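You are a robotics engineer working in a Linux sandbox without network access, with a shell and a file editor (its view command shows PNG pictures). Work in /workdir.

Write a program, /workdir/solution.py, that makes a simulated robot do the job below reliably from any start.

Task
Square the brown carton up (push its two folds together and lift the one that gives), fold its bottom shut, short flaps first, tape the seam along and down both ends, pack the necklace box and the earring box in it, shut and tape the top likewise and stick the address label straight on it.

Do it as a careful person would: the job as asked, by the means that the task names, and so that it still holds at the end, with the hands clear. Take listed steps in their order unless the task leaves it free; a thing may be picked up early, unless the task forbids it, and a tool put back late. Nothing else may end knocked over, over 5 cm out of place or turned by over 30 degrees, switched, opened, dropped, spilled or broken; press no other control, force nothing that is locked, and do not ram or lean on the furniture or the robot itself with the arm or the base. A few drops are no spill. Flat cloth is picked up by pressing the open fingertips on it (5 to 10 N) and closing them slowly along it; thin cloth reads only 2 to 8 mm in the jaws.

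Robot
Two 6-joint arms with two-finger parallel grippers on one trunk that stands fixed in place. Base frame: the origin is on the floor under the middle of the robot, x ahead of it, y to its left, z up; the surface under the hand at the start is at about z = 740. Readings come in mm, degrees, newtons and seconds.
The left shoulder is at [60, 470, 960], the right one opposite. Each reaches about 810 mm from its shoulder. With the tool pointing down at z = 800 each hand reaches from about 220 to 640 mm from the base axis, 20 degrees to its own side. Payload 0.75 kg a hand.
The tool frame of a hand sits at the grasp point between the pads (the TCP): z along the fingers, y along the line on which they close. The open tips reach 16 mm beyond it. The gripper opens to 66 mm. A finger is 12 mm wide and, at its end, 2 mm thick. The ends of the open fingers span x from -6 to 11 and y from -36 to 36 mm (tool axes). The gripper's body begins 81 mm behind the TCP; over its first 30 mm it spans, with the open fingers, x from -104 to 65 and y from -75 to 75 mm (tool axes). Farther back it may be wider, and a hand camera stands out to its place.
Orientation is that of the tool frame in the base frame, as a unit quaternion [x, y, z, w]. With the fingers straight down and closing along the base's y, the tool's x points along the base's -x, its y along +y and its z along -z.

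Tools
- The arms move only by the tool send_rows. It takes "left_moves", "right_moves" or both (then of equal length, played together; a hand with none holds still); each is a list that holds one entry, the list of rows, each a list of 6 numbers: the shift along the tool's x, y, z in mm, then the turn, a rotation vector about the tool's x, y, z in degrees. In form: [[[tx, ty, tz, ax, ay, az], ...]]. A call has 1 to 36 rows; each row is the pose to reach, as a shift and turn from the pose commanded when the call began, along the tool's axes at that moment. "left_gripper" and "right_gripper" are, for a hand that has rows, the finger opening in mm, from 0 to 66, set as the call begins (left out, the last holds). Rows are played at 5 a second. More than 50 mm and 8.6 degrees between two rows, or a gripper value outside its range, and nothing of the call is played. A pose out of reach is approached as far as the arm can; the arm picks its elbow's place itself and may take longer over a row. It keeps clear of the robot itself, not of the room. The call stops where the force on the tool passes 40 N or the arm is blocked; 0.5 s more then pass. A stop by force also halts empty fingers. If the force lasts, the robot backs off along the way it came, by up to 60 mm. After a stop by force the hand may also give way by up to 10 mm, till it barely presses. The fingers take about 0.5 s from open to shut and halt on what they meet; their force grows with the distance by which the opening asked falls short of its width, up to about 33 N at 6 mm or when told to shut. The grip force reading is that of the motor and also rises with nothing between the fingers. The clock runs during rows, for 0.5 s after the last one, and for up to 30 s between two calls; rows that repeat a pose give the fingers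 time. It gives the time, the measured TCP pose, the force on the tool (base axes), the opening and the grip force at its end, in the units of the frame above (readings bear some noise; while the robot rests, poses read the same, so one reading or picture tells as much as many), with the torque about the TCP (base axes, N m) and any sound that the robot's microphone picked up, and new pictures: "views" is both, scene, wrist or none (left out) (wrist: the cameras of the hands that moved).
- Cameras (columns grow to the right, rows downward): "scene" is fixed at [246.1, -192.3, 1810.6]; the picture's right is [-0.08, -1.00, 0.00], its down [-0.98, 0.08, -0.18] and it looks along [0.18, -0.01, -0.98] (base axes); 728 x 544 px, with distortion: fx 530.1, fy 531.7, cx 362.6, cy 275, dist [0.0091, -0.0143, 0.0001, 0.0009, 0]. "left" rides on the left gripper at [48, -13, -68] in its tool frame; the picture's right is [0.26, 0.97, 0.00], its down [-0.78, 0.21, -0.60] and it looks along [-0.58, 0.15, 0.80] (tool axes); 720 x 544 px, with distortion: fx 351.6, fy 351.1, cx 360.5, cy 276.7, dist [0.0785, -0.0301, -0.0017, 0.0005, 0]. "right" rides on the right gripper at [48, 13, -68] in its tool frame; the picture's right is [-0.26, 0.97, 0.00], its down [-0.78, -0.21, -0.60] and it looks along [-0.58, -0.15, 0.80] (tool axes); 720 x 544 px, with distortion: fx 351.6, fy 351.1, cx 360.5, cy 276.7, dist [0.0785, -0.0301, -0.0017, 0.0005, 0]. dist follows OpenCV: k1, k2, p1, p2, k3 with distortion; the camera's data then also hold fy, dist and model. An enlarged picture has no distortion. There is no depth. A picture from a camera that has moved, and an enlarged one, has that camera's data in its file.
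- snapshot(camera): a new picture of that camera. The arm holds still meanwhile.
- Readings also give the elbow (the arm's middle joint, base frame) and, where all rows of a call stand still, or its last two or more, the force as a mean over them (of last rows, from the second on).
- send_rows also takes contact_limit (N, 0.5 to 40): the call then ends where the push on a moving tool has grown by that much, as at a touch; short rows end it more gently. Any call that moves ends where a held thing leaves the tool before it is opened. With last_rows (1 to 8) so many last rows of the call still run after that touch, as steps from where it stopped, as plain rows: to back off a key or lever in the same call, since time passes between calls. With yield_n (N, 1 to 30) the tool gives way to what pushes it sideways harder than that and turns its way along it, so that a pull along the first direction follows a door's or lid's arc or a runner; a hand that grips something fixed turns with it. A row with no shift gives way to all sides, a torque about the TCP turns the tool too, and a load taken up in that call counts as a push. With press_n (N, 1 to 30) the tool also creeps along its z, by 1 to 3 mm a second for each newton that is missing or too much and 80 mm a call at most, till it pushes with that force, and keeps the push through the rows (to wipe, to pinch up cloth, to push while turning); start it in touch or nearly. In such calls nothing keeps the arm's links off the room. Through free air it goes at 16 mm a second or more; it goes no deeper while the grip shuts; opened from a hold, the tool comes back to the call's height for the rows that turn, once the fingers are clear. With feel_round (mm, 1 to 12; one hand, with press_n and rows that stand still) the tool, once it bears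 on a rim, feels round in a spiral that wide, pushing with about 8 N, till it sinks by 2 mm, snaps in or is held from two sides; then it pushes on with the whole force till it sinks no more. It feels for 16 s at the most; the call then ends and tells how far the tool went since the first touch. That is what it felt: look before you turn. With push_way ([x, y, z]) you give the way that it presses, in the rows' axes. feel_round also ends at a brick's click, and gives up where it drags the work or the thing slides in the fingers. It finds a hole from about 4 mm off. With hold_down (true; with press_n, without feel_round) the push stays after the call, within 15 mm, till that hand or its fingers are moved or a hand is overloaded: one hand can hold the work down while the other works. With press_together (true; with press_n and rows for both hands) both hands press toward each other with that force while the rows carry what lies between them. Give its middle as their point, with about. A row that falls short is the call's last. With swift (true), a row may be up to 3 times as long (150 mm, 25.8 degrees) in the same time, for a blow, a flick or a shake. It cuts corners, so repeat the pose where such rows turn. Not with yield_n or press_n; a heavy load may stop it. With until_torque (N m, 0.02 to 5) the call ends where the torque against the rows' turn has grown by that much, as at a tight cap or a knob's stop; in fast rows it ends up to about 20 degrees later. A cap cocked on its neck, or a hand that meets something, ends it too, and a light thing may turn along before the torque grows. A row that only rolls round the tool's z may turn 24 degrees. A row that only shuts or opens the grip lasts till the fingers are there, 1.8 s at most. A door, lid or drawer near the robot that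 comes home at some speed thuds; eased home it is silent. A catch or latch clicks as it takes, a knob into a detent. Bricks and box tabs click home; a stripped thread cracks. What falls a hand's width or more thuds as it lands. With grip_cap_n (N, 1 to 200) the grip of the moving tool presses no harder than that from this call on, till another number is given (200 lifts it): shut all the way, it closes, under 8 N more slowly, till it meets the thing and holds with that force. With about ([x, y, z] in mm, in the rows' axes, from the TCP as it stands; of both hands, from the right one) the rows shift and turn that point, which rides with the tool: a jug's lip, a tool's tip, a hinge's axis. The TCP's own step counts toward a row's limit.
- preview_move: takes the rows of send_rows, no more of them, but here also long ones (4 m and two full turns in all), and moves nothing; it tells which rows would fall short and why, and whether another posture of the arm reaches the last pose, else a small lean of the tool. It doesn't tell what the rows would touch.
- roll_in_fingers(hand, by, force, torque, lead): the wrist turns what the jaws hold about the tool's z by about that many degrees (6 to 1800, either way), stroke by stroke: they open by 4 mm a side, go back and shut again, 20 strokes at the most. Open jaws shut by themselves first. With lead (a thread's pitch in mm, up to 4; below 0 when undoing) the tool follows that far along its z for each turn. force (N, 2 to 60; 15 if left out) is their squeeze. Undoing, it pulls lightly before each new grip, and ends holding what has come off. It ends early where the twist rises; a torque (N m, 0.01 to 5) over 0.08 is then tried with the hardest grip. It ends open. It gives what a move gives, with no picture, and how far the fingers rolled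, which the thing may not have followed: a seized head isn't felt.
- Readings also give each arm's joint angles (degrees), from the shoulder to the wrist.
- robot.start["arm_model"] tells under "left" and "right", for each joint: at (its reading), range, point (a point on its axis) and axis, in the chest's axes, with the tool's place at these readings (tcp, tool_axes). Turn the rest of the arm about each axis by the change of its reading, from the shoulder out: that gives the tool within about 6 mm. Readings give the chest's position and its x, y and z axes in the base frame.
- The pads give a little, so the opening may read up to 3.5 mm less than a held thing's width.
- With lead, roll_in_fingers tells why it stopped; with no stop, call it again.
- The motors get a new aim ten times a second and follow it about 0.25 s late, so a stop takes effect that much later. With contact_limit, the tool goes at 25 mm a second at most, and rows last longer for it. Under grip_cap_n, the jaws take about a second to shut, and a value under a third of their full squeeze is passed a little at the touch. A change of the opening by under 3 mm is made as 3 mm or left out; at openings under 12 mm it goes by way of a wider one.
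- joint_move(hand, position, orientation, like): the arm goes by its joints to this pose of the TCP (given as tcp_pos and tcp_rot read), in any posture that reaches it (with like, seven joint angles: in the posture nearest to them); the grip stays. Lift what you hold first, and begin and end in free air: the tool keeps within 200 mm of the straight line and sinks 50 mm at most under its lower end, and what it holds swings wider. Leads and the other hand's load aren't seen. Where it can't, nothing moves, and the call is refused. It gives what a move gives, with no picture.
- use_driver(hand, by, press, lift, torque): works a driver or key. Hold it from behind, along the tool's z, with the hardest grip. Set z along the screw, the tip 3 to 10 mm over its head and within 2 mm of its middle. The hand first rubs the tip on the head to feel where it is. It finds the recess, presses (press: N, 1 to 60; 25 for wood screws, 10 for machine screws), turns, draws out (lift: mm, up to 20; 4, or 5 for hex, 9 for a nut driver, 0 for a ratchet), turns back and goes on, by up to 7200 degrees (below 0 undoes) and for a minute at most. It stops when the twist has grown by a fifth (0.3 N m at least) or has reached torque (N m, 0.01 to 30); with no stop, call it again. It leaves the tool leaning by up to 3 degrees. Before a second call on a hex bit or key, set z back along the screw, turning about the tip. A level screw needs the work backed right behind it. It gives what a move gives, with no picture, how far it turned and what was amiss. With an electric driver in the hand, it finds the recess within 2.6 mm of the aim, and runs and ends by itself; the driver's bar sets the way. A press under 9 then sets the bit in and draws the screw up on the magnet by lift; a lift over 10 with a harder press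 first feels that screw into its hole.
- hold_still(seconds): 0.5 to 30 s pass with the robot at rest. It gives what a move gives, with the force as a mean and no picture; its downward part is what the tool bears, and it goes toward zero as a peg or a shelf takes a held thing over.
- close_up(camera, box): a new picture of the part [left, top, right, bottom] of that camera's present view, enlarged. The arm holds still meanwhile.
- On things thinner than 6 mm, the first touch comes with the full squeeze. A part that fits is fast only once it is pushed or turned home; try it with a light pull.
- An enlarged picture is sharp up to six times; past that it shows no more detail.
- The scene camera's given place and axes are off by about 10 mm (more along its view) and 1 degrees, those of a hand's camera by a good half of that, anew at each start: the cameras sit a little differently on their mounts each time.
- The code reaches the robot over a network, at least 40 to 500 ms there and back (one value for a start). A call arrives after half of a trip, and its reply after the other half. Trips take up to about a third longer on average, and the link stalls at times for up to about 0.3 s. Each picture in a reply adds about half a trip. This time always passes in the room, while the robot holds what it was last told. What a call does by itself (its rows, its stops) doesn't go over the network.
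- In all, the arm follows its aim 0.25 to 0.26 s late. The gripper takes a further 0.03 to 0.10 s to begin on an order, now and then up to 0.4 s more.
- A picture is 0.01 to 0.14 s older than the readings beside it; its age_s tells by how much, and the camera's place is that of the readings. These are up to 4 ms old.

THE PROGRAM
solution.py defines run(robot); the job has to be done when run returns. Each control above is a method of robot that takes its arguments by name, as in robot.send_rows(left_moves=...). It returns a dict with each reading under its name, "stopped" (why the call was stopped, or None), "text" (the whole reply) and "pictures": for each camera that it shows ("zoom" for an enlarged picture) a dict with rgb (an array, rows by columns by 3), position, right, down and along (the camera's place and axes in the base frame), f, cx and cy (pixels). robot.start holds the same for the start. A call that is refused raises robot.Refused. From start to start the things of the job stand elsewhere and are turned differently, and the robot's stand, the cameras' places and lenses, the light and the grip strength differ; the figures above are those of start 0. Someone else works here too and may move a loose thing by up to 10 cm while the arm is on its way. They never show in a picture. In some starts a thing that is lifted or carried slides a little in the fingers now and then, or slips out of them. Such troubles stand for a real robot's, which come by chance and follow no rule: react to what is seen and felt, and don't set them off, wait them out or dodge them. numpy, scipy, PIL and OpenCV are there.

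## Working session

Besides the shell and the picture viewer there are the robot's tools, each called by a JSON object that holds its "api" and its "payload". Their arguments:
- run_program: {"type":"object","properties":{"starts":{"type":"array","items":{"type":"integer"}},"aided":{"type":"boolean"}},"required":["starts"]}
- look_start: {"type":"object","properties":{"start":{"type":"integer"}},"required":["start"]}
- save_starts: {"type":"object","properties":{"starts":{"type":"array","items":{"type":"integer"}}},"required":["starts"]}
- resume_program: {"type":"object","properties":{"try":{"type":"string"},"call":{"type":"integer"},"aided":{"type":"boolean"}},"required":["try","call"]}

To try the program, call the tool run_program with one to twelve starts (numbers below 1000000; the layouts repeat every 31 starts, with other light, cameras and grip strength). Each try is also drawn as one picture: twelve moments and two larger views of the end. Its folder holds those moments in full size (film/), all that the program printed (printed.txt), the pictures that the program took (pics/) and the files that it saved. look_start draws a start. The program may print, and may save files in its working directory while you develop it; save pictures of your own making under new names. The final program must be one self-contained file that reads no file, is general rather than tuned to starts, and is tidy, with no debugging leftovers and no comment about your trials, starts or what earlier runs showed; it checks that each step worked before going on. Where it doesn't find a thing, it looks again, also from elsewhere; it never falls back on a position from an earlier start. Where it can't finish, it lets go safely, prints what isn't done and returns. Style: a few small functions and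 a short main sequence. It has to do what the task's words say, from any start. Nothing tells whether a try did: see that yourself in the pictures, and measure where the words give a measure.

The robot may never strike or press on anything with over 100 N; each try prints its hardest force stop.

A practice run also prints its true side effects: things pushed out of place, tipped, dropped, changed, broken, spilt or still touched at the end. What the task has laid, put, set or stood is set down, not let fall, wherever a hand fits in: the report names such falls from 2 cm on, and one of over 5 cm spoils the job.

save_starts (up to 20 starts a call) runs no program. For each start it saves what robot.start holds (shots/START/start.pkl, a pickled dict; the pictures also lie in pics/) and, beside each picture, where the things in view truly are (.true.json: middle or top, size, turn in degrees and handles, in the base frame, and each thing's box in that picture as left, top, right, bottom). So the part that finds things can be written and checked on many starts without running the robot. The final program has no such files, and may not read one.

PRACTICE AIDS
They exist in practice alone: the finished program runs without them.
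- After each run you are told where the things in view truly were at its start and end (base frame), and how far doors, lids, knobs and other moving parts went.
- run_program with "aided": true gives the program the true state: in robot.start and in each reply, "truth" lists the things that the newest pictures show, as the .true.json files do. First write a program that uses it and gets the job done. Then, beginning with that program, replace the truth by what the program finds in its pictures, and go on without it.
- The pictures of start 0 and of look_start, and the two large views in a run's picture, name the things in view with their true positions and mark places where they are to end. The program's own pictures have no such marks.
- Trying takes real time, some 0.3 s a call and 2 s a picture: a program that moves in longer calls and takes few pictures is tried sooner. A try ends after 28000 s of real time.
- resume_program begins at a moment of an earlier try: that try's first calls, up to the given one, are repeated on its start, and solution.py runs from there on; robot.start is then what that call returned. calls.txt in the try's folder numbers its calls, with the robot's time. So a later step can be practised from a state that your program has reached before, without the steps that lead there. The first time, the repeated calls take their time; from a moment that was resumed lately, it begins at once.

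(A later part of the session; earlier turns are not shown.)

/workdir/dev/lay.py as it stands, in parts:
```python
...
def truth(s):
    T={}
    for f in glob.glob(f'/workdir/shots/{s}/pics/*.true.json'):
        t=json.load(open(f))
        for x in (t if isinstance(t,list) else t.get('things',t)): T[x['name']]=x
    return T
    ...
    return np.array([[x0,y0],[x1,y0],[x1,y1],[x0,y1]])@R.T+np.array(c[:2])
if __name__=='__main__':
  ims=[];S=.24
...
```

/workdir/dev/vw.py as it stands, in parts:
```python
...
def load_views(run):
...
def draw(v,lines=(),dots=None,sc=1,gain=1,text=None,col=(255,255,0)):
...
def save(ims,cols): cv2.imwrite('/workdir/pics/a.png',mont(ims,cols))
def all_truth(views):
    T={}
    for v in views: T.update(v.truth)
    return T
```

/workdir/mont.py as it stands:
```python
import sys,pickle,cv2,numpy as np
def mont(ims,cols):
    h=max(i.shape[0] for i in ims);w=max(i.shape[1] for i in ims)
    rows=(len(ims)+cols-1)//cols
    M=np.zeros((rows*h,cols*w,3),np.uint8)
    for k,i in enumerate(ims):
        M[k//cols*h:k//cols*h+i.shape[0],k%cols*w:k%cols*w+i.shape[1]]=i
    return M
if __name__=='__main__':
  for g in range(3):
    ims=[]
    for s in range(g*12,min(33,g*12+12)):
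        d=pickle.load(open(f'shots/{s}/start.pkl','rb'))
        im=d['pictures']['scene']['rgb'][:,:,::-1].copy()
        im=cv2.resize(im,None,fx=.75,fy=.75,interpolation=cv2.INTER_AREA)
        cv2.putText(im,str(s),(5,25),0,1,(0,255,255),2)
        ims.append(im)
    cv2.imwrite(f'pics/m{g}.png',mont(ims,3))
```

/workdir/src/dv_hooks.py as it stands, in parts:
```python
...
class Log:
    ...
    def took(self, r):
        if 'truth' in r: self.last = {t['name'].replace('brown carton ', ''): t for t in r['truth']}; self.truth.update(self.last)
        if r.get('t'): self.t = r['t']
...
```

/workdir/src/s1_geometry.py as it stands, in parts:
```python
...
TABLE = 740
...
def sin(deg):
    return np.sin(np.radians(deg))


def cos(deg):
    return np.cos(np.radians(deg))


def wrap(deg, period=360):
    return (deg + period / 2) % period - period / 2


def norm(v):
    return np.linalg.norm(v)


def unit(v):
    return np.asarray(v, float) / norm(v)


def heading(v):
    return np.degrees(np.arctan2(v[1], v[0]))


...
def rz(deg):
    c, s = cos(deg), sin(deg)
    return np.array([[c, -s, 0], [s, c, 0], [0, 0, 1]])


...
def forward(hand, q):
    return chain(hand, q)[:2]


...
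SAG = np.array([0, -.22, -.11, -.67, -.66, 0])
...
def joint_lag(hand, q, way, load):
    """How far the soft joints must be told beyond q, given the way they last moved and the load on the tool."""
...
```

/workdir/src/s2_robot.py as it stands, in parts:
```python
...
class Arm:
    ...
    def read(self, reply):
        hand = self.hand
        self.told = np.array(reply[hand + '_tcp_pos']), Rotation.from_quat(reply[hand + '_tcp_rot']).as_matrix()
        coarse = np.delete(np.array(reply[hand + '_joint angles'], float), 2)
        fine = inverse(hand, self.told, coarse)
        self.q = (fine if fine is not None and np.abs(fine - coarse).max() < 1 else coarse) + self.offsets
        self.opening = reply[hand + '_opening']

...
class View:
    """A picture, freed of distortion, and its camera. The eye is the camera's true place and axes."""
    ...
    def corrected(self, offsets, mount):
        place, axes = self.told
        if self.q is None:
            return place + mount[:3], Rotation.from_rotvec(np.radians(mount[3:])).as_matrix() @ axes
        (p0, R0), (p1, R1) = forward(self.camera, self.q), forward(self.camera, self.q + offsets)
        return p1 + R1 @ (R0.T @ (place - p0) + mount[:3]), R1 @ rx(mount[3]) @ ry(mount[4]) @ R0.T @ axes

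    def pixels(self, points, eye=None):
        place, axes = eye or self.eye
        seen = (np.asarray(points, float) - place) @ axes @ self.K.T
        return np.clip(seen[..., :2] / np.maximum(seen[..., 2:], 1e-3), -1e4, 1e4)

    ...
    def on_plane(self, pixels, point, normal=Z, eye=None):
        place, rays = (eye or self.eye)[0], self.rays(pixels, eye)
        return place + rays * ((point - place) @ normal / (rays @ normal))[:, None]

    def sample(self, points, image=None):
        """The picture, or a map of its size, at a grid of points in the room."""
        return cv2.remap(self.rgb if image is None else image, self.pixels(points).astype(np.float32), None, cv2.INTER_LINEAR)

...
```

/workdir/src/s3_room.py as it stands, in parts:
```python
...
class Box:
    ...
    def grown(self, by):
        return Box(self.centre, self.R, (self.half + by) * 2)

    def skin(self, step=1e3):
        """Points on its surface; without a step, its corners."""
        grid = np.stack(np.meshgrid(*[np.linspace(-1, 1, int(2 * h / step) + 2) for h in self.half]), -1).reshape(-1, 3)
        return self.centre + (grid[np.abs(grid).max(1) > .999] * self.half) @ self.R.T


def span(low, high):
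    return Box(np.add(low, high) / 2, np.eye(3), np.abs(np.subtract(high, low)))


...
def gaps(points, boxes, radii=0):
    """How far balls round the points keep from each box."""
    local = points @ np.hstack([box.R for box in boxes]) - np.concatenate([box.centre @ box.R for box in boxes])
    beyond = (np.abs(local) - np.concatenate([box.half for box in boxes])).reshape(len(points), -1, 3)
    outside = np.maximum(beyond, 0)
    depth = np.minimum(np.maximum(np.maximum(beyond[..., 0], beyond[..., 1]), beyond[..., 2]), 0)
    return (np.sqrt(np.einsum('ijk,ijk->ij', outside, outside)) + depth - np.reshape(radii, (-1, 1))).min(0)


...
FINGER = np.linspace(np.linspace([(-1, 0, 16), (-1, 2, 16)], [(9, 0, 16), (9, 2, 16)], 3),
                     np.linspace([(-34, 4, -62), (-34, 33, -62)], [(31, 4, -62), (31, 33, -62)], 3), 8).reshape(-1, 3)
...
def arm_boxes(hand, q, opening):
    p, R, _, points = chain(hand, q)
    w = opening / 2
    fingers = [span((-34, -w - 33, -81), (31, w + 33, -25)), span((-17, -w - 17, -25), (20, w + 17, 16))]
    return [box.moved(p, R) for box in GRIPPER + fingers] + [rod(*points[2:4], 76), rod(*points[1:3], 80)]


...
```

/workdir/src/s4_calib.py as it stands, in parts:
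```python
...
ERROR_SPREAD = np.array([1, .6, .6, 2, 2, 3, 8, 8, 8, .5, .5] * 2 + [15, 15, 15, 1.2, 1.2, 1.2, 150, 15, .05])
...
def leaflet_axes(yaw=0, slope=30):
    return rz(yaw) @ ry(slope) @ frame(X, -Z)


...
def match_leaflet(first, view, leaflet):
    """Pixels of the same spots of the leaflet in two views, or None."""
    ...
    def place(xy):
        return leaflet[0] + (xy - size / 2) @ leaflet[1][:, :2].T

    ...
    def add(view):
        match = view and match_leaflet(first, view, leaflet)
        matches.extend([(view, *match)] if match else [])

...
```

View /workdir/pics/a.png

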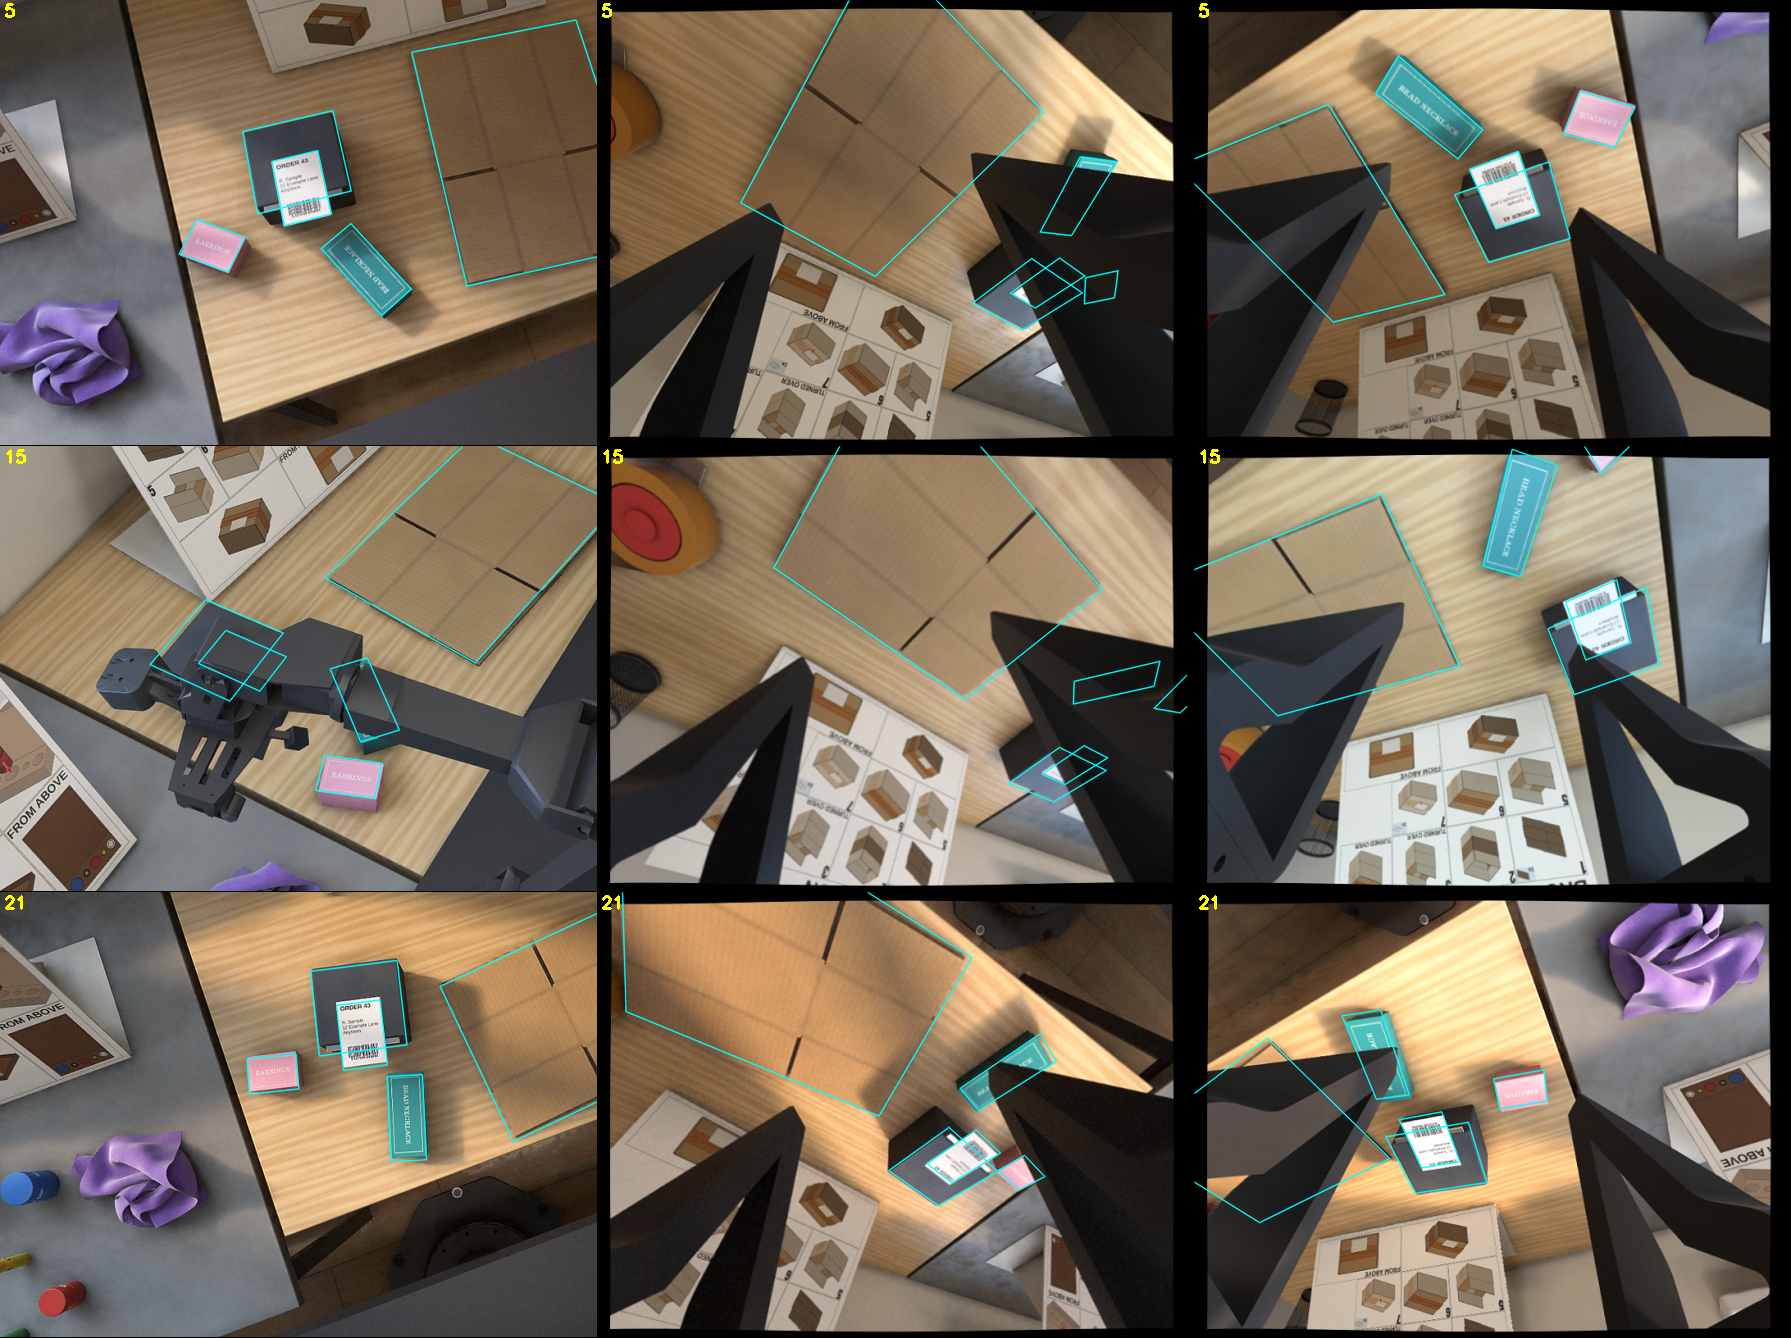

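```bash
cd /workdir; cat > dev/colstat.py <<'E'
exec(open('/workdir/dev/vw.py').read())
from dev.lay import truth
out={}
for s in range(33):
    f=f'/workdir/shots/{s}/pics/000_scene'; j=json.load(open(f+'.json')); j['rgb']=cv2.imread(f+'.png')[...,::-1].copy(); v=View(j,'scene',None)
    hsv=cv2.cvtColor(v.rgb,cv2.COLOR_RGB2HSV_FULL).astype(float); H,S,V=hsv[...,0]*360/256,hsv[...,1]/255,hsv[...,2]
    T=truth(s); row=f'{s:2d}'
    def at(P,r=4):
        u=np.round(v.pixels(np.array([P],float))[0]).astype(int)
        if u.min()<r or (u>=v.size-r).any(): return None
        return np.median(v.rgb[u[1]-r:u[1]+r+1,u[0]-r:u[0]+r+1].reshape(-1,3),0)
    grid=np.dstack(np.meshgrid(np.arange(380,600,5),np.arange(-450,200,5),[740]))
    px=v.sample(grid.astype(float)).reshape(-1,3).astype(float); px=px[(px[:,0]>px[:,2]*1.25)&(px[:,1]>px[:,2]*1.1)&(px[:,0]>60)]
    wood=np.median(px,0)
    def hs(c):
        h=cv2.cvtColor(np.float32([[c]])/255,cv2.COLOR_RGB2HSV)[0,0]; return f'{h[0]:4.0f} {h[1]:.2f} {h[2]:.2f}'
    row+=' wood '+hs(wood)
    for n,dz in (('necklace box',15),('earring box',17),('address label',0),('red tape gun',20)):
        if n in T:
            P=np.array(T[n]['centre'])+Z*dz
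            if 'gun' in n: P=P+rz(T[n]['yaw'])@[39,9,8]
            c=at(P); row+=f' | {n[:4]} '+(hs(c) if c is not None else '-')
        else: row+=' |'+' '*20
    print(row)
E
python3 dev/colstat.py
```

```text
 0 wood   33 0.38 0.71 | neck  188 0.52 0.66 | earr  324 0.22 0.96 | addr  210 0.01 1.00 |                    
 1 wood   30 0.42 0.70 | neck  187 0.53 0.70 | earr  356 0.19 0.56 | addr  120 0.00 0.99 | red     6 0.67 0.71
 2 wood   31 0.48 0.56 | neck  179 0.50 0.45 | earr   20 0.06 0.20 | addr   42 0.07 0.91 |                    
 3 wood   28 0.36 0.54 | neck  189 0.57 0.75 | earr  316 0.15 0.95 | addr  225 0.02 0.97 |                    
 4 wood   35 0.45 0.78 | neck  179 0.46 0.64 | earr  346 0.27 0.95 | addr   30 0.09 0.35 |                    
 5 wood   30 0.47 0.45 | neck  186 0.49 0.67 | earr  240 0.07 0.16 | addr  340 0.01 0.79 |                    
 6 wood   32 0.40 0.82 | neck  315 0.03 0.60 | earr  304 0.17 0.99 | addr  240 0.02 0.98 |                    
 7 wood   33 0.46 0.55 | neck   33 0.17 0.21 | earr  332 0.24 0.87 | addr   45 0.02 0.88 |                    
 8 wood   29 0.47 0.62 | neck  185 0.52 0.63 | earr  345 0.31 0.86 | addr   24 0.04 0.99 | red    17 0.77 0.49
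 9 wood   34 0.39 0.67 | neck  189 0.59 0.75 | earr  328 0.13 0.95 | addr   90 0.02 0.96 |                    
10 wood   30 0.55 0.57 | neck  161 0.30 0.49 | earr  348 0.24 0.91 | addr   33 0.22 0.91 |                    
11 wood   31 0.39 0.63 | neck  189 0.57 0.66 | earr  322 0.23 0.99 | addr  227 0.04 0.81 |                    
12 wood   29 0.43 0.75 | neck  188 0.47 0.79 | earr  323 0.12 1.00 | addr    0 0.01 0.99 |                    
13 wood   29 0.46 0.47 | neck  186 0.47 0.47 | earr  336 0.09 0.22 | addr  312 0.02 0.85 |                    
14 wood   30 0.37 0.73 | neck  190 0.53 0.82 | earr  302 0.10 1.00 | addr    0 0.00 1.00 |                    
15 wood   35 0.37 0.59 | neck   36 0.30 0.73 | earr   34 0.27 0.73 | addr  218 0.25 0.38 |                    
16 wood   28 0.48 0.57 | neck  186 0.36 0.67 | earr   21 0.29 0.80 | addr    0 0.04 0.97 |                    
17 wood   31 0.42 0.58 | neck  190 0.55 0.61 | earr  255 0.07 0.22 | addr  225 0.03 1.00 | red     3 0.73 0.55
18 wood   32 0.42 0.71 | neck  128 0.13 0.46 | earr  338 0.23 0.98 | addr   30 0.03 1.00 |                    
19 wood   31 0.41 0.76 | neck  187 0.42 0.71 | earr  339 0.17 0.99 | addr  180 0.00 1.00 | red     4 0.70 0.78
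20 wood   30 0.42 0.63 | neck  181 0.51 0.75 | earr   12 0.13 0.15 | addr   18 0.04 0.97 |                    
21 wood   33 0.46 0.68 | neck  178 0.54 0.64 | earr  348 0.24 0.94 | addr   30 0.03 0.90 |                    
22 wood   29 0.50 0.47 | neck  187 0.45 0.56 | earr  331 0.26 0.85 | addr  350 0.03 0.86 |                    
23 wood   33 0.39 0.73 | neck  187 0.48 0.77 | earr  300 0.06 1.00 | addr    0 0.00 1.00 | red     4 0.71 0.60
24 wood   32 0.45 0.62 | neck  185 0.44 0.65 | earr  336 0.25 0.94 | addr   60 0.00 1.00 |                    
25 wood   28 0.51 0.56 | neck  186 0.46 0.53 | earr  337 0.27 0.96 | addr   20 0.11 0.96 |                    
26 wood   33 0.41 0.59 | neck  185 0.47 0.53 | earr    0 0.04 0.29 | addr   20 0.01 0.89 |                    
27 wood   29 0.39 0.60 | neck  188 0.43 0.72 | earr   12 0.39 0.40 | addr  280 0.03 0.89 |                    
28 wood   31 0.41 0.57 | neck  330 0.03 0.25 | earr  328 0.23 0.91 | addr  216 0.02 0.96 | red     4 0.75 0.51
29 wood   30 0.43 0.59 | neck  184 0.48 0.53 | earr  222 0.15 0.33 | addr   12 0.02 0.89 |                    
30 wood   28 0.45 0.53 | neck  180 0.06 0.21 | earr  352 0.27 0.78 | addr   15 0.07 0.88 |                    
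31 wood   32 0.41 0.57 | neck  187 0.50 0.59 | earr  328 0.08 0.90 | addr  220 0.01 0.86 | red     3 0.73 0.56
32 wood   25 0.45 0.45 | neck  233 0.10 0.33 | earr  327 0.18 0.97 | addr   15 0.05 1.00 | red     3 0.74 0.46
```

```bash
cd /workdir/src && cat > s5_vision.py <<'E'
# ---------------------------------------------------------------- fitting a thing's sketch to pictures

DIRECTIONS = 12
COLOURS = ['teal', 'pink', 'red', 'white', 'dark', 'brown']


def ramp(value, low, high):
    return np.clip((value - low) / (high - low), 0, 1)


def colour_maps(rgb):
    """For each pixel, from 0 to 1, how well it has each of the colours."""
    image = cv2.GaussianBlur(rgb.astype(np.float32), (0, 0), 1) + 4
    top = image.max(2)
    r, g, b = np.moveaxis(image, 2, 0) / top
    grey = ramp(np.minimum(np.minimum(r, g), b), .62, .76)
    pink = ramp(r + b - 2 * g, .03, .1) * ramp(r - b, -.1, -.03) * ramp(b, .5, .6) * ramp(top, 90, 130)
    return {'teal': ramp(g - r, .1, .25) * ramp(g, .72, .82), 'pink': pink, 'white': grey * ramp(top, 130, 180) * (1 - pink),
            'red': ramp(r - g, .45, .55) * ramp(g - b, .22, .14), 'dark': ramp(top, 150, 110) * ramp(r - b, .25, .15),
            'brown': ramp(r - b, .17, .27) * ramp(g - b, .05, .11) * ramp(r - g, .5, .4)}


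def edge_maps(rgb):
    """For each direction and pixel, from 0 to 1, how clearly an edge runs there."""
    r, g, b = np.moveaxis(np.log(cv2.GaussianBlur(rgb.astype(np.float32), (0, 0), .8) + 15), 2, 0)
    image = np.dstack([(r + g + b) / 3, 2 * (r - g), 1.5 * (g - b)])
    across, down = (cv2.Sobel(image, cv2.CV_32F, i, 1 - i, scale=1 / 8) for i in (1, 0))
    x, y = np.meshgrid(*[np.arange(-7, 8)] * 2)
    maps = []
    for angle in np.arange(DIRECTIONS) * 180 / DIRECTIONS:
        c, s = float(cos(angle)), float(sin(angle))
        kernel = np.exp(-(x * c + y * s) ** 2 / 24 - (y * c - x * s) ** 2 / .5)
        slope = cv2.filter2D(down * c - across * s, -1, kernel / kernel.sum())
        maps.append(np.sqrt(np.einsum('ijk,ijk->ij', slope, slope)))
    strongest = cv2.dilate(np.max(maps, 0), np.ones((5, 5)))
    return [(strength / (strongest + .006)) ** 2 for strength in maps]


def covered(view, boxes=()):
    """Mask of the pixels that the arms and these boxes take, or that show nothing."""
    shapes = [box.skin(60) for box in boxes]
    for hand, (q, opening) in view.arms.items():
        p, R = forward(hand, q)
        shapes += [p + (FINGER + Y * opening / 2) * [1.05, side, 1] @ R.T for side in (1, -1)]
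        if hand != view.camera:
            parts = arm_boxes(hand, q, opening)
            shapes += [box.grown(8).skin(60) for box in parts[:5]] + [box.grown(22).skin(60) for box in parts[7:]]
    mask = (view.rgb.max(2) == 0).astype(np.uint8)
    for points in shapes:
        points = points[(points - view.eye[0]) @ view.eye[1][:, 2] > 8]
        if len(points) > 2:
            cv2.fillConvexPoly(mask, cv2.convexHull(view.pixels(points).astype(np.int32)), 1)
    mask[[0, -1]] = mask[:, [0, -1]] = 1
    return cv2.dilate(mask, np.ones((9, 9))) > 0


class Evidence:
    """A view as maps that speak for (above 0) or against (below 0) an edge or a colour at each pixel."""

    def __init__(self, view, hiding=()):
        self.view, self.open, self.colours = view, ~covered(view, hiding), colour_maps(view.rgb)
        self.sharp = [edges * 1.5 - .3 for edges in edge_maps(view.rgb)] + [2 * self.colours[c] - 1 for c in COLOURS]
        self.stacks = {}

    def maps(self, slack):
        """All maps, with their edges widened by so many pixels."""
        if slack not in self.stacks:
            disc = cv2.getStructuringElement(cv2.MORPH_ELLIPSE, (2 * slack + 1,) * 2)
            wide = [cv2.dilate(edges, disc) for edges in self.sharp[:DIRECTIONS]]
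            wide = [edges - max(0, edges[self.open].mean()) if slack and self.open.any() else edges for edges in wide]
            self.stacks[slack] = (np.array(wide + self.sharp[DIRECTIONS:], np.float32) * self.open).ravel()
        return self.stacks[slack]


class Sketch:
    """A thing's look in its own frame: its edges, patches (points, colour, weight), and solids that may hide them."""

    def __init__(self, solids=(), lines=None, patches=(), step=6):
        self.solids, rows = list(solids), []
        for a, b in [line for box in solids for line in box_lines(box)] if lines is None else lines:
            a, b = np.array([a, b], float)
            count = 1 + int(norm(b - a) / step)
            rows += [[*a + (b - a) * (k + .5) / count, *unit(b - a), -1, 1] for k in range(count)]
        total = max(len(rows), 1)
        for points, colour, weight in patches:
            rows += [[*point, 0, 0, 0, COLOURS.index(colour), weight * total / len(points)] for point in points]
        rows = np.array(rows)
        self.points, self.ways, self.colours, self.weights = rows[:, :3], rows[:, 3:6], rows[:, 6].astype(int), rows[:, 7]

    def marks(self, view, place, most=None):
        """The points that face the view with the thing at a place (x, y, yaw): where, their map and their weight."""
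        R, origin = rz(place[2]), np.r_[place[:2], 0]
        keep = np.flatnonzero(in_sight((view.eye[0] - origin) @ R, self.points, self.solids))
        if most and len(keep) > most:
            keep = keep[np.linspace(0, len(keep) - 1, most).astype(int)]
        points = origin + self.points[keep] @ R.T
        run = view.pixels(points + self.ways[keep] @ R.T) - view.pixels(points)
        direction = np.round(heading(run.T) * DIRECTIONS / 180).astype(int) % DIRECTIONS
        weights = self.weights[keep]
        return points, np.where(self.colours[keep] < 0, direction, DIRECTIONS + self.colours[keep]), weights


def box_lines(box):
    corners = box.skin()
    return [(a, b) for a, b in itertools.combinations(corners, 2) if (np.abs((a - b) @ box.R) > .01).sum() == 1]


def ring(points):
    return list(zip(points, np.roll(points, 1, 0)))


def rectangle(x0, x1, y0, y1, z):
    return ring([(x0, y0, z), (x1, y0, z), (x1, y1, z), (x0, y1, z)])


def circle(x, y, z, radius, count=36):
    return np.array([(x + radius * cos(a), y + radius * sin(a), z) for a in np.arange(count) * 360 / count])


def area(x0, x1, y0, y1, z, step=10):
    return np.array([(x, y, z) for x in np.linspace(x0, x1, int((x1 - x0) / step) + 2)
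                     for y in np.linspace(y0, y1, int((y1 - y0) / step) + 2)])


def in_sight(eye, points, solids):
    free = np.ones(len(points), bool)
    for box in solids:
        start, way = (points - box.centre) @ box.R, (eye - points) @ box.R + 1e-9
        a, b = ((side * np.maximum(box.half - .3, .01) - start) / way for side in (-1, 1))
        free &= np.maximum(np.minimum(a, b).max(1), 0) > np.maximum(a, b).min(1)
    return free


def agreement(evidence, sketch, place, shifts=np.zeros((1, 2)), slack=0, most=None):
    """For each shift of the place, the sum of what a view says for the sketch; and the weight of all that faces it."""
    view = evidence.view
    points, kinds, weights = sketch.marks(view, place, most)
    lens = view.eye[1] @ view.K.T
    seen, moves = ((points - view.eye[0]) @ lens).astype(np.float32), (shifts @ lens[:2]).astype(np.float32)
    u, v, depth = (seen[:, k] + moves[:, k, None] for k in range(3))
    (width, height), depth = view.size, np.maximum(depth, 1)
    u, v = (np.clip(w / depth + .5, 0, size - 1).astype(np.int32) for w, size in ((u, width), (v, height)))
    pixel = view.K[0, 0] / norm(view.eye[0] - [*place[:2], TABLE + 40])
    maps = evidence.maps(min(int(slack * pixel), 8))
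    return maps[(kinds * height + v) * width + u] @ weights, np.abs(weights).sum() + 1e-9


def scan(evidences, sketch, place, reach, turn, step, turn_step, most=None):
    """Scores on a grid of places round the given one, best first."""
    def grid(half, step):
        return np.arange(-int(half / step), int(half / step) + 1) * step

    shifts = np.array([(x, y) for x in grid(reach[0], step) for y in grid(reach[1], step)], float)
    rows = []
    for yaw in place[2] + grid(turn, turn_step):
        sums = [agreement(e, sketch, (*place[:2], yaw), shifts, step * .7, most) for e in evidences]
        score = sum(total for total, _ in sums) / sum(weight for _, weight in sums)
        rows.append(np.column_stack([place[:2] + shifts, np.full(len(shifts), yaw), score]))
    rows = np.vstack(rows)
    return rows[np.argsort(-rows[:, 3])]


def locate(evidences, sketch, place, reach, turn, step=5):
    """The place (x, y, yaw) within reach and turn of the given one where the sketch fits the views best."""
    per_mm = np.degrees(1 / np.abs(sketch.points[:, :2] - sketch.points[:, :2].mean(0)).max()) * 1.3
    rows = scan(evidences, sketch, np.array(place, float), np.broadcast_to(reach, 2), turn, step, step * per_mm, 160)
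    found = []
    while len(rows) and len(found) < 5:
        best = rows[0]
        rows = rows[np.abs(rows[:, :3] - best[:3]) @ [1, 1, 1 / per_mm] > 3 * step]
        for half, fine in ((step, step / 3.5), (step / 3.4, .4)):
            best = scan(evidences, sketch, best[:3], (half, half), min(turn, half * per_mm), fine, fine * per_mm)[0]
        found.append(best)
    return max(found, key=lambda row: row[3])[:3]


def judge(evidences, sketch, place):
    """How well what is seen of the sketch fits, and what share of it is seen."""
    said, seen, whole = np.zeros(3)
    for evidence in evidences:
        total, weight = agreement(evidence, sketch, place)
        points, _, weights = sketch.marks(evidence.view, place)
        u, v = np.clip(evidence.view.pixels(points) + .5, 0, evidence.view.size - 1).astype(int).T
        said, seen, whole = said + total[0], seen + np.abs(weights) @ evidence.open[v, u], whole + weight
    return said / max(seen, 1e-9), seen / whole * len(evidences)


E
cat > /workdir/dev/p1.py <<'E'
exec(open('/workdir/dev/vw.py').read())
import time
def item_sketch(size,colour):
    a,b,h=size[0]/2,size[1]/2,size[2]
    return Sketch([span((-a,-b,TABLE),(a,b,TABLE+h))],patches=[(area(-a+5,a-5,-b+5,b-5,TABLE+h),colour,.7)],step=4)
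def flat_sketch():
    z=lambda x:TABLE+np.interp(x,[-105,45,255],[7,12,11])
    P=lambda x,y:(x,y,z(x))
    lines=[(P(x,-50),P(x,50)) for x in (-105,255)]
    for s in (1,-1):
        for x0,x1 in ((-102,42),(48,252)):
            lines+=ring([P(x0,s*50.5),P(x1,s*50.5),P(x1,s*125.5),P(x0,s*125.5)])
    return Sketch([],lines,[(area(-90,240,-110,110,750,40),'brown',.3)])
if __name__=='__main__':
  ims=[]
  for s in (1,5,9,11,15,21,22,27):
    V=load_views(f'087_start{s}'); T=all_truth(V); V=[v for v in V if v.tag=='survey']; t0=time.time()
    E=[Evidence(v) for v in V]; t1=time.time(); row=f'{s:2d} ev {t1-t0:.1f}'
    def rep(n,sk,ks,period,start=None):
        global row
        t=T[n]; tp=np.r_[t['centre'][:2],t['yaw']]; row+=f'\n   {n[:8]}'
        for k in ks:
            t0=time.time()
            p=locate([E[k]],sk,*(start if k==ks[0] else (p0,10,5))); q,seen=judge([E[k]],sk,p)
            if k==ks[0]: p0=p
            d=p-tp; d[2]=wrap(d[2],period); row+=f' | {k}:{d} q{q:.2f} s{seen:.2f} {time.time()-t0:.1f}s'
        return p0
    p=rep('brown carton',flat_sketch(),(0,1,4,6),360,((470,-130,-90),(170,200),180,7))
    rep('necklace box',item_sketch((50,120,30),'teal'),(0,2,5),180,((430,130,0),(170,240),90))
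    rep('earring box',item_sketch((50,70,34),'pink'),(0,2,5),180,((430,130,0),(170,240),90))
    print(row)
E
cd /workdir; python3 dev/p1.py
```

```text
 1 ev 8.6
   brown ca | 0:[-1.   6.6  0.4] q0.53 s1.00 2.6s | 1:[2.6 6.6 0.4] q0.48 s1.00 0.3s | 4:[-0.6  5.3  0.2] q0.53 s0.88 0.3s | 6:[3.2 4.8 0.5] q0.45 s0.91 0.2s
   necklace | 0:[3.  7.3 0.6] q0.89 s1.00 1.3s | 2:[2.6 5.9 0.6] q0.91 s1.00 0.2s | 5:[3.  3.1 0.6] q0.98 s0.96 0.2s
   earring  | 0:[ 3.   7.6 -0.1] q0.82 s1.00 0.7s | 2:[ 2.6  6.9 -0.1] q0.82 s1.00 0.1s | 5:[ 4.4  3.6 -0.1] q0.83 s1.00 0.0s
 5 ev 8.3
   brown ca | 0:[3.2 2.2 0.8] q0.54 s1.00 2.5s | 1:[2.2 2.2 0.6] q0.52 s1.00 0.2s | 4:[1.4 3.6 0.6] q0.48 s0.89 0.2s | 6:[2.4 1.8 0.6] q0.52 s0.90 0.2s
   necklace | 0:[ 1.1 -0.4 -0. ] q0.84 s1.00 1.2s | 2:[-0.8 -0.8 -0. ] q0.83 s1.00 0.1s | 5:[-0.4 -1.4 -0.5] q0.76 s1.00 0.1s
   earring  | 0:[-0.8 -0.  -0.5] q0.78 s1.00 0.7s | 2:[-1.2 -0.  -0.5] q0.78 s1.00 0.0s | 5:[-1.6  1.   0.3] q0.78 s1.00 0.0s
 9 ev 8.4
   brown ca | 0:[-1.   6.8  0.1] q0.47 s1.00 2.2s | 1:[1.8 2.2 0.1] q0.49 s1.00 0.2s | 4:[ 1.1  5.  -0.5] q0.54 s0.84 0.2s | 6:[2.3 5.8 0.1] q0.47 s0.75 0.2s
   necklace | 0:[-1.2  2.4  0.5] q0.91 s1.00 1.2s | 2:[-1.6  2.4  0.5] q0.94 s1.00 0.1s | 5:[0.5 2.4 0.5] q0.97 s0.93 0.1s
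   earring  | 0:[0.1 2.7 1.2] q0.84 s1.00 0.7s | 2:[-0.3  2.3  1.2] q0.84 s1.00 0.0s | 5:[2.3 2.3 1.2] q0.85 s1.00 0.0s
11 ev 8.6
   brown ca | 0:[-8.8  1.   0. ] q0.52 s1.00 2.4s | 1:[-10.7   1.3   0.5] q0.54 s1.00 0.2s | 4:[-9.1 -0.5  0.3] q0.62 s0.82 0.2s | 6:[-8.3  4.7  0.4] q0.52 s0.91 0.2s
   necklace | 0:[-8.2  1.6  1.3] q0.82 s1.00 1.2s | 2:[-8.8  1.9  1.3] q0.74 s1.00 0.1s | 5:[-5.9  1.   1.8] q0.74 s1.00 0.1s
   earring  | 0:[-7.8  1.8 -2.7] q0.75 s1.00 0.7s | 2:[-8.9  1.8  0.3] q0.74 s1.00 0.0s | 5:[-7.8  0.4  1.2] q0.80 s0.81 0.1s
15 ev 8.6
   brown ca | 0:[-3.  -1.4 -0.7] q0.49 s0.80 2.3s | 1:[-4.4 -0.4 -0.3] q0.50 s0.81 0.2s | 4:[-3.7 -1.3 -0.7] q0.51 s0.81 0.2s | 6:[-2.3 -0.1  0.7] q0.52 s0.81 0.2s
   necklace | 0:[221.6 149.6  41.3] q1.04 s0.07 1.1s | 2:[234.8 150.6  40.1] q0.84 s0.11 0.1s | 5:[218.3 134.5  40.1] q-0.42 s0.97 0.1s
   earring  | 0:[272.7  40.6 -19.6] q1.10 s0.07 0.7s | 2:[265.9  41.6 -19.6] q0.73 s0.10 0.0s | 5:[271.3  38.1 -18.8] q-0.48 s1.00 0.0s
21 ev 7.9
   brown ca | 0:[ 4.  -1.   0.5] q0.59 s1.00 2.1s | 1:[ 3.7 -1.3  0.5] q0.58 s1.00 0.2s | 4:[ 3.7 -0.9  0.5] q0.55 s0.79 0.2s | 6:[5.  0.3 0.8] q0.55 s0.60 0.1s
   necklace | 0:[ 5.2 -1.9 -0.3] q0.88 s1.00 1.2s | 2:[ 4.2 -1.9  0.2] q0.82 s1.00 0.1s | 5:[ 4.8 -3.1 -1.3] q0.61 s0.48 0.1s
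   earring  | 0:[ 4.6 -1.  -1. ] q0.76 s1.00 0.7s | 2:[ 3.6 -1.  -0.2] q0.79 s1.00 0.2s | 5:[ 5.7 -1.   0.7] q0.88 s1.00 0.0s
22 ev 8.6
   brown ca | 0:[-0.4  0.2 -0.7] q0.55 s1.00 2.3s | 1:[-1.6 -0.4 -0.4] q0.52 s1.00 0.2s | 4:[2.4 0.2 0.1] q0.55 s0.75 0.2s | 6:[ 0.3 -1.2 -0.4] q0.51 s0.82 0.2s
   necklace | 0:[-0.4 -0.2  0.7] q0.80 s1.00 1.2s | 2:[-0.8 -2.   0.7] q0.83 s1.00 0.1s | 5:[-0.2 -3.4  0.7] q0.99 s0.89 0.1s
   earring  | 0:[-1.1  0.1  2.7] q0.84 s1.00 0.7s | 2:[-0.5 -0.7 -0.4] q0.85 s1.00 0.1s | 5:[-0.7 -0.9  0.5] q0.82 s1.00 0.0s
27 ev 8.7
   brown ca | 0:[ 2.4 -1.  -0.1] q0.59 s1.00 2.5s | 1:[ 1.8 -1.4  0.2] q0.56 s1.00 0.2s | 4:[ 2.  -1.8 -0.1] q0.59 s0.83 0.2s | 6:[2.5 0.7 0.3] q0.56 s0.85 0.2s
   necklace | 0:[ 3.1 -1.  -0.2] q0.89 s1.00 1.3s | 2:[ 2.3 -1.8 -0.2] q0.88 s1.00 0.2s | 5:[ 4.2 -0.6  0.8] q0.88 s1.00 0.2s
   earring  | 0:[ 4.3 -0.6  1. ] q0.34 s1.00 0.8s | 2:[ 4.7 -0.2  0.1] q0.59 s1.00 0.0s | 5:[ -6.8 -15.3  -3.8] q0.43 s0.06 0.0s
```

```bash
cd /workdir; cat > dev/p2.py <<'E'
exec(open('/workdir/dev/vw.py').read())
for s in (1,5,9,11,15,21,22,27):
    st=pickle.load(open(f'shots/{s}/start.pkl','rb')); arms,se,leaf=pickle.load(open(f'runs/087_start{s}/cal.pkl','rb'))
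    print(s,st['chest position'],np.round(st['chest axes'],3).ravel()[[1,2,5]],'L',arms['left']['offsets'],arms['left']['mount'],'R',arms['right']['offsets'],arms['right']['mount'],'S',se)
print(st['arm_model']['left'])
E
python3 dev/p2.py
```

```text
1 [-0.0, 0.0, 960.1] [0. 0. 0.] L [-1.2 -0.2  0.7  1.9 -1.3  3. ] [ 0.5 -5.3 -6.9 -0.3  0.4] R [-1.3 -0.1  0.1  4.9 -1.4 -2.6] [ 5.7  5.5  3.  -0.4 -0.8] S [ 4.8 -0.6 11.   0.2 -1.2  1.7]
5 [-0.1, 0.1, 960.1] [0. 0. 0.] L [-1.2 -0.2 -0.3  2.6  1.3 -2. ] [ 6.6 -0.3 -2.9  0.1 -0.1] R [ 1.1 -0.1 -0.  -2.1 -0.4  0.1] [-0.8  7.5  3.5  0.4  0.2] S [-0.2 -0.7 -4.  -0.5  0.2  1.7]
9 [-0.0, -0.2, 960.1] [0. 0. 0.] L [-0.3  0.1 -0.4 -0.1  0.9  5.6] [-2.8  7.5 -5.3 -0.   0.1] R [ 0.6  0.3 -0.7 -0.7  0.   7.5] [ 3.8 -3.7 -4.5  0.  -0.2] S [-2.6  6.1  0.8 -0.2 -0.8  0.7]
11 [0.0, 0.0, 960.1] [0. 0. 0.] L [-0.1  0.3 -0.2  0.1  2.3 -1.1] [-1.   5.3 -8.9 -0.2 -0.4] R [ 0.4  0.3  0.1 -0.9  1.9  4.5] [ -1.6  -1.1 -10.1  -0.1   0.5] S [-12.7  -5.4   3.9   0.1   0.8   0.5]
15 [0.2, 0.2, 959.9] [0. 0. 0.] L [-0.7  0.4 -0.3  2.7 -0.3  0.2] [  9.1  -2.3 -14.5  -0.2  -0.4] R [-0.9  0.3 -0.2  2.   1.3 -2.7] [ 8.8  0.9 -2.2  0.3 -0.6] S [12.3 -0.1 -7.5  1.6  0.2  0.7]
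21 [0.2, 0.1, 960.0] [0. 0. 0.] L [-0.1  0.1 -0.3  0.8 -1.5 -0.5] [ 4.5 -0.9 -9.   0.1  0.6] R [ 0.1  0.   0.1 -0.6 -1.  -0.3] [ 6.   1.9  1.2  0.2 -0.1] S [  6.4  -3.6 -18.6   0.1  -0.   -0.5]
22 [0.1, 0.1, 960.0] [0. 0. 0.] L [-1.  -0.1 -0.7  2.8  1.5  5.5] [ 3.9  0.2 -2.4 -0.4 -0.2] R [ 0.1 -0.2 -0.3 -0.5  1.   1.2] [-6.3 -5.3  2.   0.4 -0.2] S [-13.8  -3.2   7.5   0.1  -0.7  -0.4]
27 [0.0, 0.1, 960.0] [0. 0. 0.] L [ 0.9  0.1 -0.1 -1.4 -2.3 -0.9] [-7.6 -6.1 -0.3 -0.  -0.4] R [-1.5 -0.   0.   3.2  0.3  5.4] [-2.7 -1.7  4.2  0.3 -0.1] S [  5.6  -2.7 -14.3  -1.4   0.1  -0.7]
{'at': [24.8, 10.75, 0.0, 83.03, -0.05, 86.86, 24.72], 'range': [[-175.0, 175.0], [-104.0, 70.0], [0.0, 0.0], [2.0, 178.0], [-175.0, 175.0], [-105.0, 126.0], [-175.0, 175.0]], 'point': [[60.0, 470.0, -48.0], [60.0, 470.0, 0.0], [60.0, 470.0, 0.0], [163.9, 422.0, 283.6], [345.1, 338.3, 270.4], [435.7, 296.4, 263.8], [434.6, 297.0, 159.1]], 'axis': [[0.0, 0.0, -1.0], [0.4195, 0.9078, 0.0], [0.0, 0.0, 0.0], [0.4195, 0.9078, 0.0], [-0.9058, 0.4186, 0.0661], [0.4195, 0.9077, 0.0009], [0.0098, -0.0055, 0.9999]], 'slides': [False, False, False, False, False, False, False], 'tcp': [433.8, 297.5, 64.1], 'tool_axes': [[-1.0, 0.0007, 0.009], [0.0008, 1.0, 0.0055], [-0.009, 0.0055, -0.9999]]}
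```

```bash
cd /workdir; cat > dev/p3.py <<'E'
exec(open('/workdir/dev/p1.py').read().split("if __name__")[0])
data={}
for s in (1,5,9,11,15,21,22,27):
    V=load_views(f'087_start{s}'); T=all_truth(V); arms,se,leaf=pickle.load(open(f'runs/087_start{s}/cal.pkl','rb'))
    C=[v for v in V if v.tag=='cal']; first=C[0]; M=[]
    for v in C[1:]:
        if v.camera=='scene' and not v.zoom: continue
        m=match_leaflet(first,v,leaf)
        if m: M.append((v,*m))
    known=[]
    for v in [v for v in V if v.tag=='survey'][1:]:
        e=Evidence(v)
        for n,sk,pts in (('brown carton',flat_sketch(),area(-105,255,-125,125,750,200)),('necklace box',item_sketch((50,120,30),'teal'),area(-25,25,-60,60,770,200)),('earring box',item_sketch((50,70,34),'pink'),area(-25,25,-35,35,774,200))):
            t=T[n]; tp=np.r_[t['centre'][:2],t['yaw']]; p=locate([e],sk,tp,15,4); q,seen=judge([e],sk,p)
            if q>.42 and seen>.75:
                c=pts.mean(0); known.append((v,(np.r_[tp[:2],0]+rz(tp[2])@c)[None],v.pixels((np.r_[p[:2],0]+rz(p[2])@c)[None]),n))
    for v in V: v.rgb=None
    data[s]=(first,M,known,leaf)
pickle.dump(data,open('dev/caldata.pkl','wb'))
E
python3 dev/p3.py; cat > dev/p4.py <<'E'
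exec(open('/workdir/dev/vw.py').read())
data=pickle.load(open('dev/caldata.pkl','rb'))
def grav(hand,q): 
    z=np.zeros(6); global SAG
    keep=SAG; SAG=np.ones(6); g=joint_lag(hand,q,z,z); SAG=keep; return g
def fit(s,use_truth,extra):
    first,M,known,leaf=data[s]
    for v in [first]+[m[0] for m in M]+[k[0] for k in known]:
        if v.q is not None: v.g=grav(v.camera,v.q)
    sp=np.r_[ERROR_SPREAD,np.array([10,10,10])*('base' in extra)+1e-6,np.array([0,.1,.1,.5,.5,.5])*('grav' in extra)+1e-6]
    def eye(v,x):
        e={'left':(x[:6],x[6:11]),'right':(x[11:17],x[17:22]),'scene':(None,x[22:28])}[v.camera]
        if v.q is None: return v.corrected(*e)
        p,R=v.corrected(e[0]+x[34:40]*v.g,e[1]); return p+x[31:34],R
    def parts(y):
        x=y*sp; n=leaflet_axes(x[29],30+x[30])[:,2]; e0=eye(first,x)
        a=np.concatenate([(v.pixels(first.on_plane(h[::3],leaf[0]+x[28]*X,n,e0),eye(v,x))-t[::3]).ravel() for v,h,t in M])
        b=np.array([(v.on_plane(u,P[0],Z,eye(v,x))-P)[0,:2] for v,P,u,_ in known])
        return a,b
    f=lambda y:(lambda a,b:np.r_[a/.15,b.ravel()*use_truth,y])(*parts(y))
    r=least_squares(f,np.zeros(len(sp)),max_nfev=12); r=least_squares(f,r.x,loss='soft_l1',f_scale=2,max_nfev=10); a,b=parts(r.x); x=r.x*sp
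    cams=np.array([k[0].camera for k in known])
    print(s,use_truth,extra,f'leaf {np.sqrt(np.mean(np.minimum(a**2,1))):.3f}',' '.join(f'{c[0]}{b[cams==c].mean(0)}' for c in ('scene','left','right') if (cams==c).any()),'mL',x[6:9],'mR',x[17:20],x[31:34] if 'base' in extra else '',np.round(x[34:40]*100) if 'grav' in extra else '')
for s in (1,11,21,9):
    for u,e in ((0,''),(3,''),(3,'base'),(0,'grav'),(3,'grav')): fit(s,u,e)
E
python3 dev/p4.py
```

```text
1 0  leaf 0.246 s[2.5 6.1] l[3.8 4.8] r[-0.5  5.7] mL [ 0.5 -5.2 -7. ] mR [5.8 5.5 3.3]  
1 3  leaf 0.255 s[1.7 3.5] l[3.5 3.9] r[-0.1  4.8] mL [ 0.6 -5.1 -6.2] mR [6.  5.8 2.4]  
1 3 base leaf 0.248 s[-0.1  0.1] l[ 0.4 -0.4] r[-3.9 -0.1] mL [ 0.3 -5.1 -5.9] mR [5.8 5.5 3.5] [-3.1 -4.7 -1.7] 
1 0 grav leaf 0.227 s[5.5 4.8] l[5.  2.6] r[1.9 4.4] mL [-0.8 -4.2 -5. ] mR [5.2 5.2 2.8]  [ -0.   0.  -9. -21. -16.  28.]
1 3 grav leaf 0.239 s[3.  2.8] l[3.9 2.6] r[1.2 3.9] mL [ 0.  -4.5 -5.4] mR [5.7 5.7 1.2]  [ -0.  -0. -14. -14. -12.  23.]
11 0  leaf 0.166 s[-9.3  1.9] l[-6.9  2. ] r[-8.6 -0.2] mL [-1.4  5.5 -9.4] mR [ -1.7  -1.  -10.2]  
11 3  leaf 0.176 s[-4.9  0.2] l[-5.3 -0.7] r[-7.  -1.7] mL [-3.3  6.  -6.7] mR [-2.  -1.  -8.7]  
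11 3 base leaf 0.167 s[-0.4 -0.1] l[1.2 0.7] r[-0.1 -0.8] mL [-1.3  5.5 -8.3] mR [-2.  -0.9 -9.7] [ 7.5 -1.1  2.1] 
11 0 grav leaf 0.148 s[-10.4   2.5] l[-7.3  2.7] r[-9.   0.1] mL [-0.2  5.6 -9.6] mR [-1.3 -0.2 -9.8]  [-0.  0. 25. 16. -4. 31.]
11 3 grav leaf 0.167 s[-3.3  0.2] l[-3.9 -1. ] r[-6.1 -0.9] mL [-2.8  6.2 -6. ] mR [-1.6 -1.1 -6.6]  [ -0.  -1.  20.  -1. -11.  47.]
21 0  leaf 0.121 s[ 3.9 -1.3] l[ 5.  -0.1] r[ 4.4 -0.1] mL [ 4.3 -0.9 -9.1] mR [5.9 2.  1.6]  
21 3  leaf 0.125 s[ 2. -0.] l[4.9 1.6] r[3.8 0.5] mL [  4.9  -1.3 -11.4] mR [6.4 2.2 0.6]  
21 3 base leaf 0.122 s[-0.1 -0.3] l[0.3 0.4] r[-0.2  0.7] mL [ 4.2 -0.8 -8.4] mR [6.  2.  1.6] [-4.5  1.3 -0.4] 
21 0 grav leaf 0.107 s[ 2.9 -1.5] l[4.7 0.2] r[ 3.9 -0.5] mL [ 4.9 -1.  -9.7] mR [6.  2.5 0.7]  [-0. -1. -7.  8. -3. 31.]
21 3 grav leaf 0.111 s[ 1.  -0.1] l[4.2 1.8] r[2.7 0.1] mL [  5.4  -1.4 -11.5] mR [ 6.2  2.9 -0.1]  [-0. -0. -9. 13. -1. 40.]
9 0  leaf 0.112 s[-0.2  2. ] l[1.4 3.6] r[0.7 5.2] mL [-2.8  7.6 -5.3] mR [ 4.  -3.7 -4.9]  
9 3  leaf 0.115 s[0.6 0.5] l[1.5 2.4] r[1.4 4.1] mL [-3.   7.7 -3.9] mR [ 4.4 -3.7 -5.2]  
9 3 base leaf 0.113 s[-0.  -0.3] l[0.5 0.5] r[-0.6  1.4] mL [-2.8  7.6 -4.9] mR [ 4.4 -3.8 -5. ] [-0.1 -3.  -2.9] 
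9 0 grav leaf 0.109 s[-1.2  2.2] l[0.9 3.9] r[0.3 5. ] mL [-2.3  7.6 -5.7] mR [ 4.2 -3.5 -5.6]  [-0.  0. -1.  6.  2. 40.]
9 3 grav leaf 0.115 s[0.2 0.5] l[1.1 2.3] r[1.1 3.3] mL [-2.9  7.7 -4. ] mR [ 4.6 -3.5 -6. ]  [-0.  0. -6.  4.  1. 29.]
```

```bash
cd /workdir
python3 - <<'E'
exec(open('/workdir/dev/vw.py').read())
ims=[]
for s,k in ((1,3),(5,3),(15,3),(21,3),(27,2),(21,2)):
    V=load_views(f'087_start{s}'); T=all_truth(V); v=[v for v in V if v.tag=='survey'][k]
    t=T['red tape gun' if k==3 else 'address label']; off={1:(2.6,6),5:(0,0),15:(-4,0),21:(4,-1),27:(2.3,-1.5)}[s]
    o=np.r_[np.add(t['centre'][:2],off),0]; R=rz(t['yaw']); f=lambda L:[o+R@np.array(p) for p in L]
    if k==3: L=[f(l) for l in ring(circle(39,8.8,794,52.5))+ring(circle(39,8.8,795,33))+rectangle(-153,-27,-30,-6,786)+ring(circle(141.5,-48.5,794,12,12))]
    else: L=[f(l) for l in rectangle(-30,30,-45,45,815)+box_lines(span((-60,-21,740),(60,97,815)))]
    u=v.pixels(np.array(f([(0,0,780) if k==3 else (0,25,800)])))[0].astype(int); h=200 if k==3 else 100; sc=280/h
    im=draw(v,L,sc=sc,gain=1.3); im=cv2.copyMakeBorder(im,400,400,400,400,0); c=(u*sc).astype(int)+400
    ims.append(im[c[1]-280:c[1]+280,c[0]-280:c[0]+280])
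save(ims,3)
E
```

```text
(no output)
```

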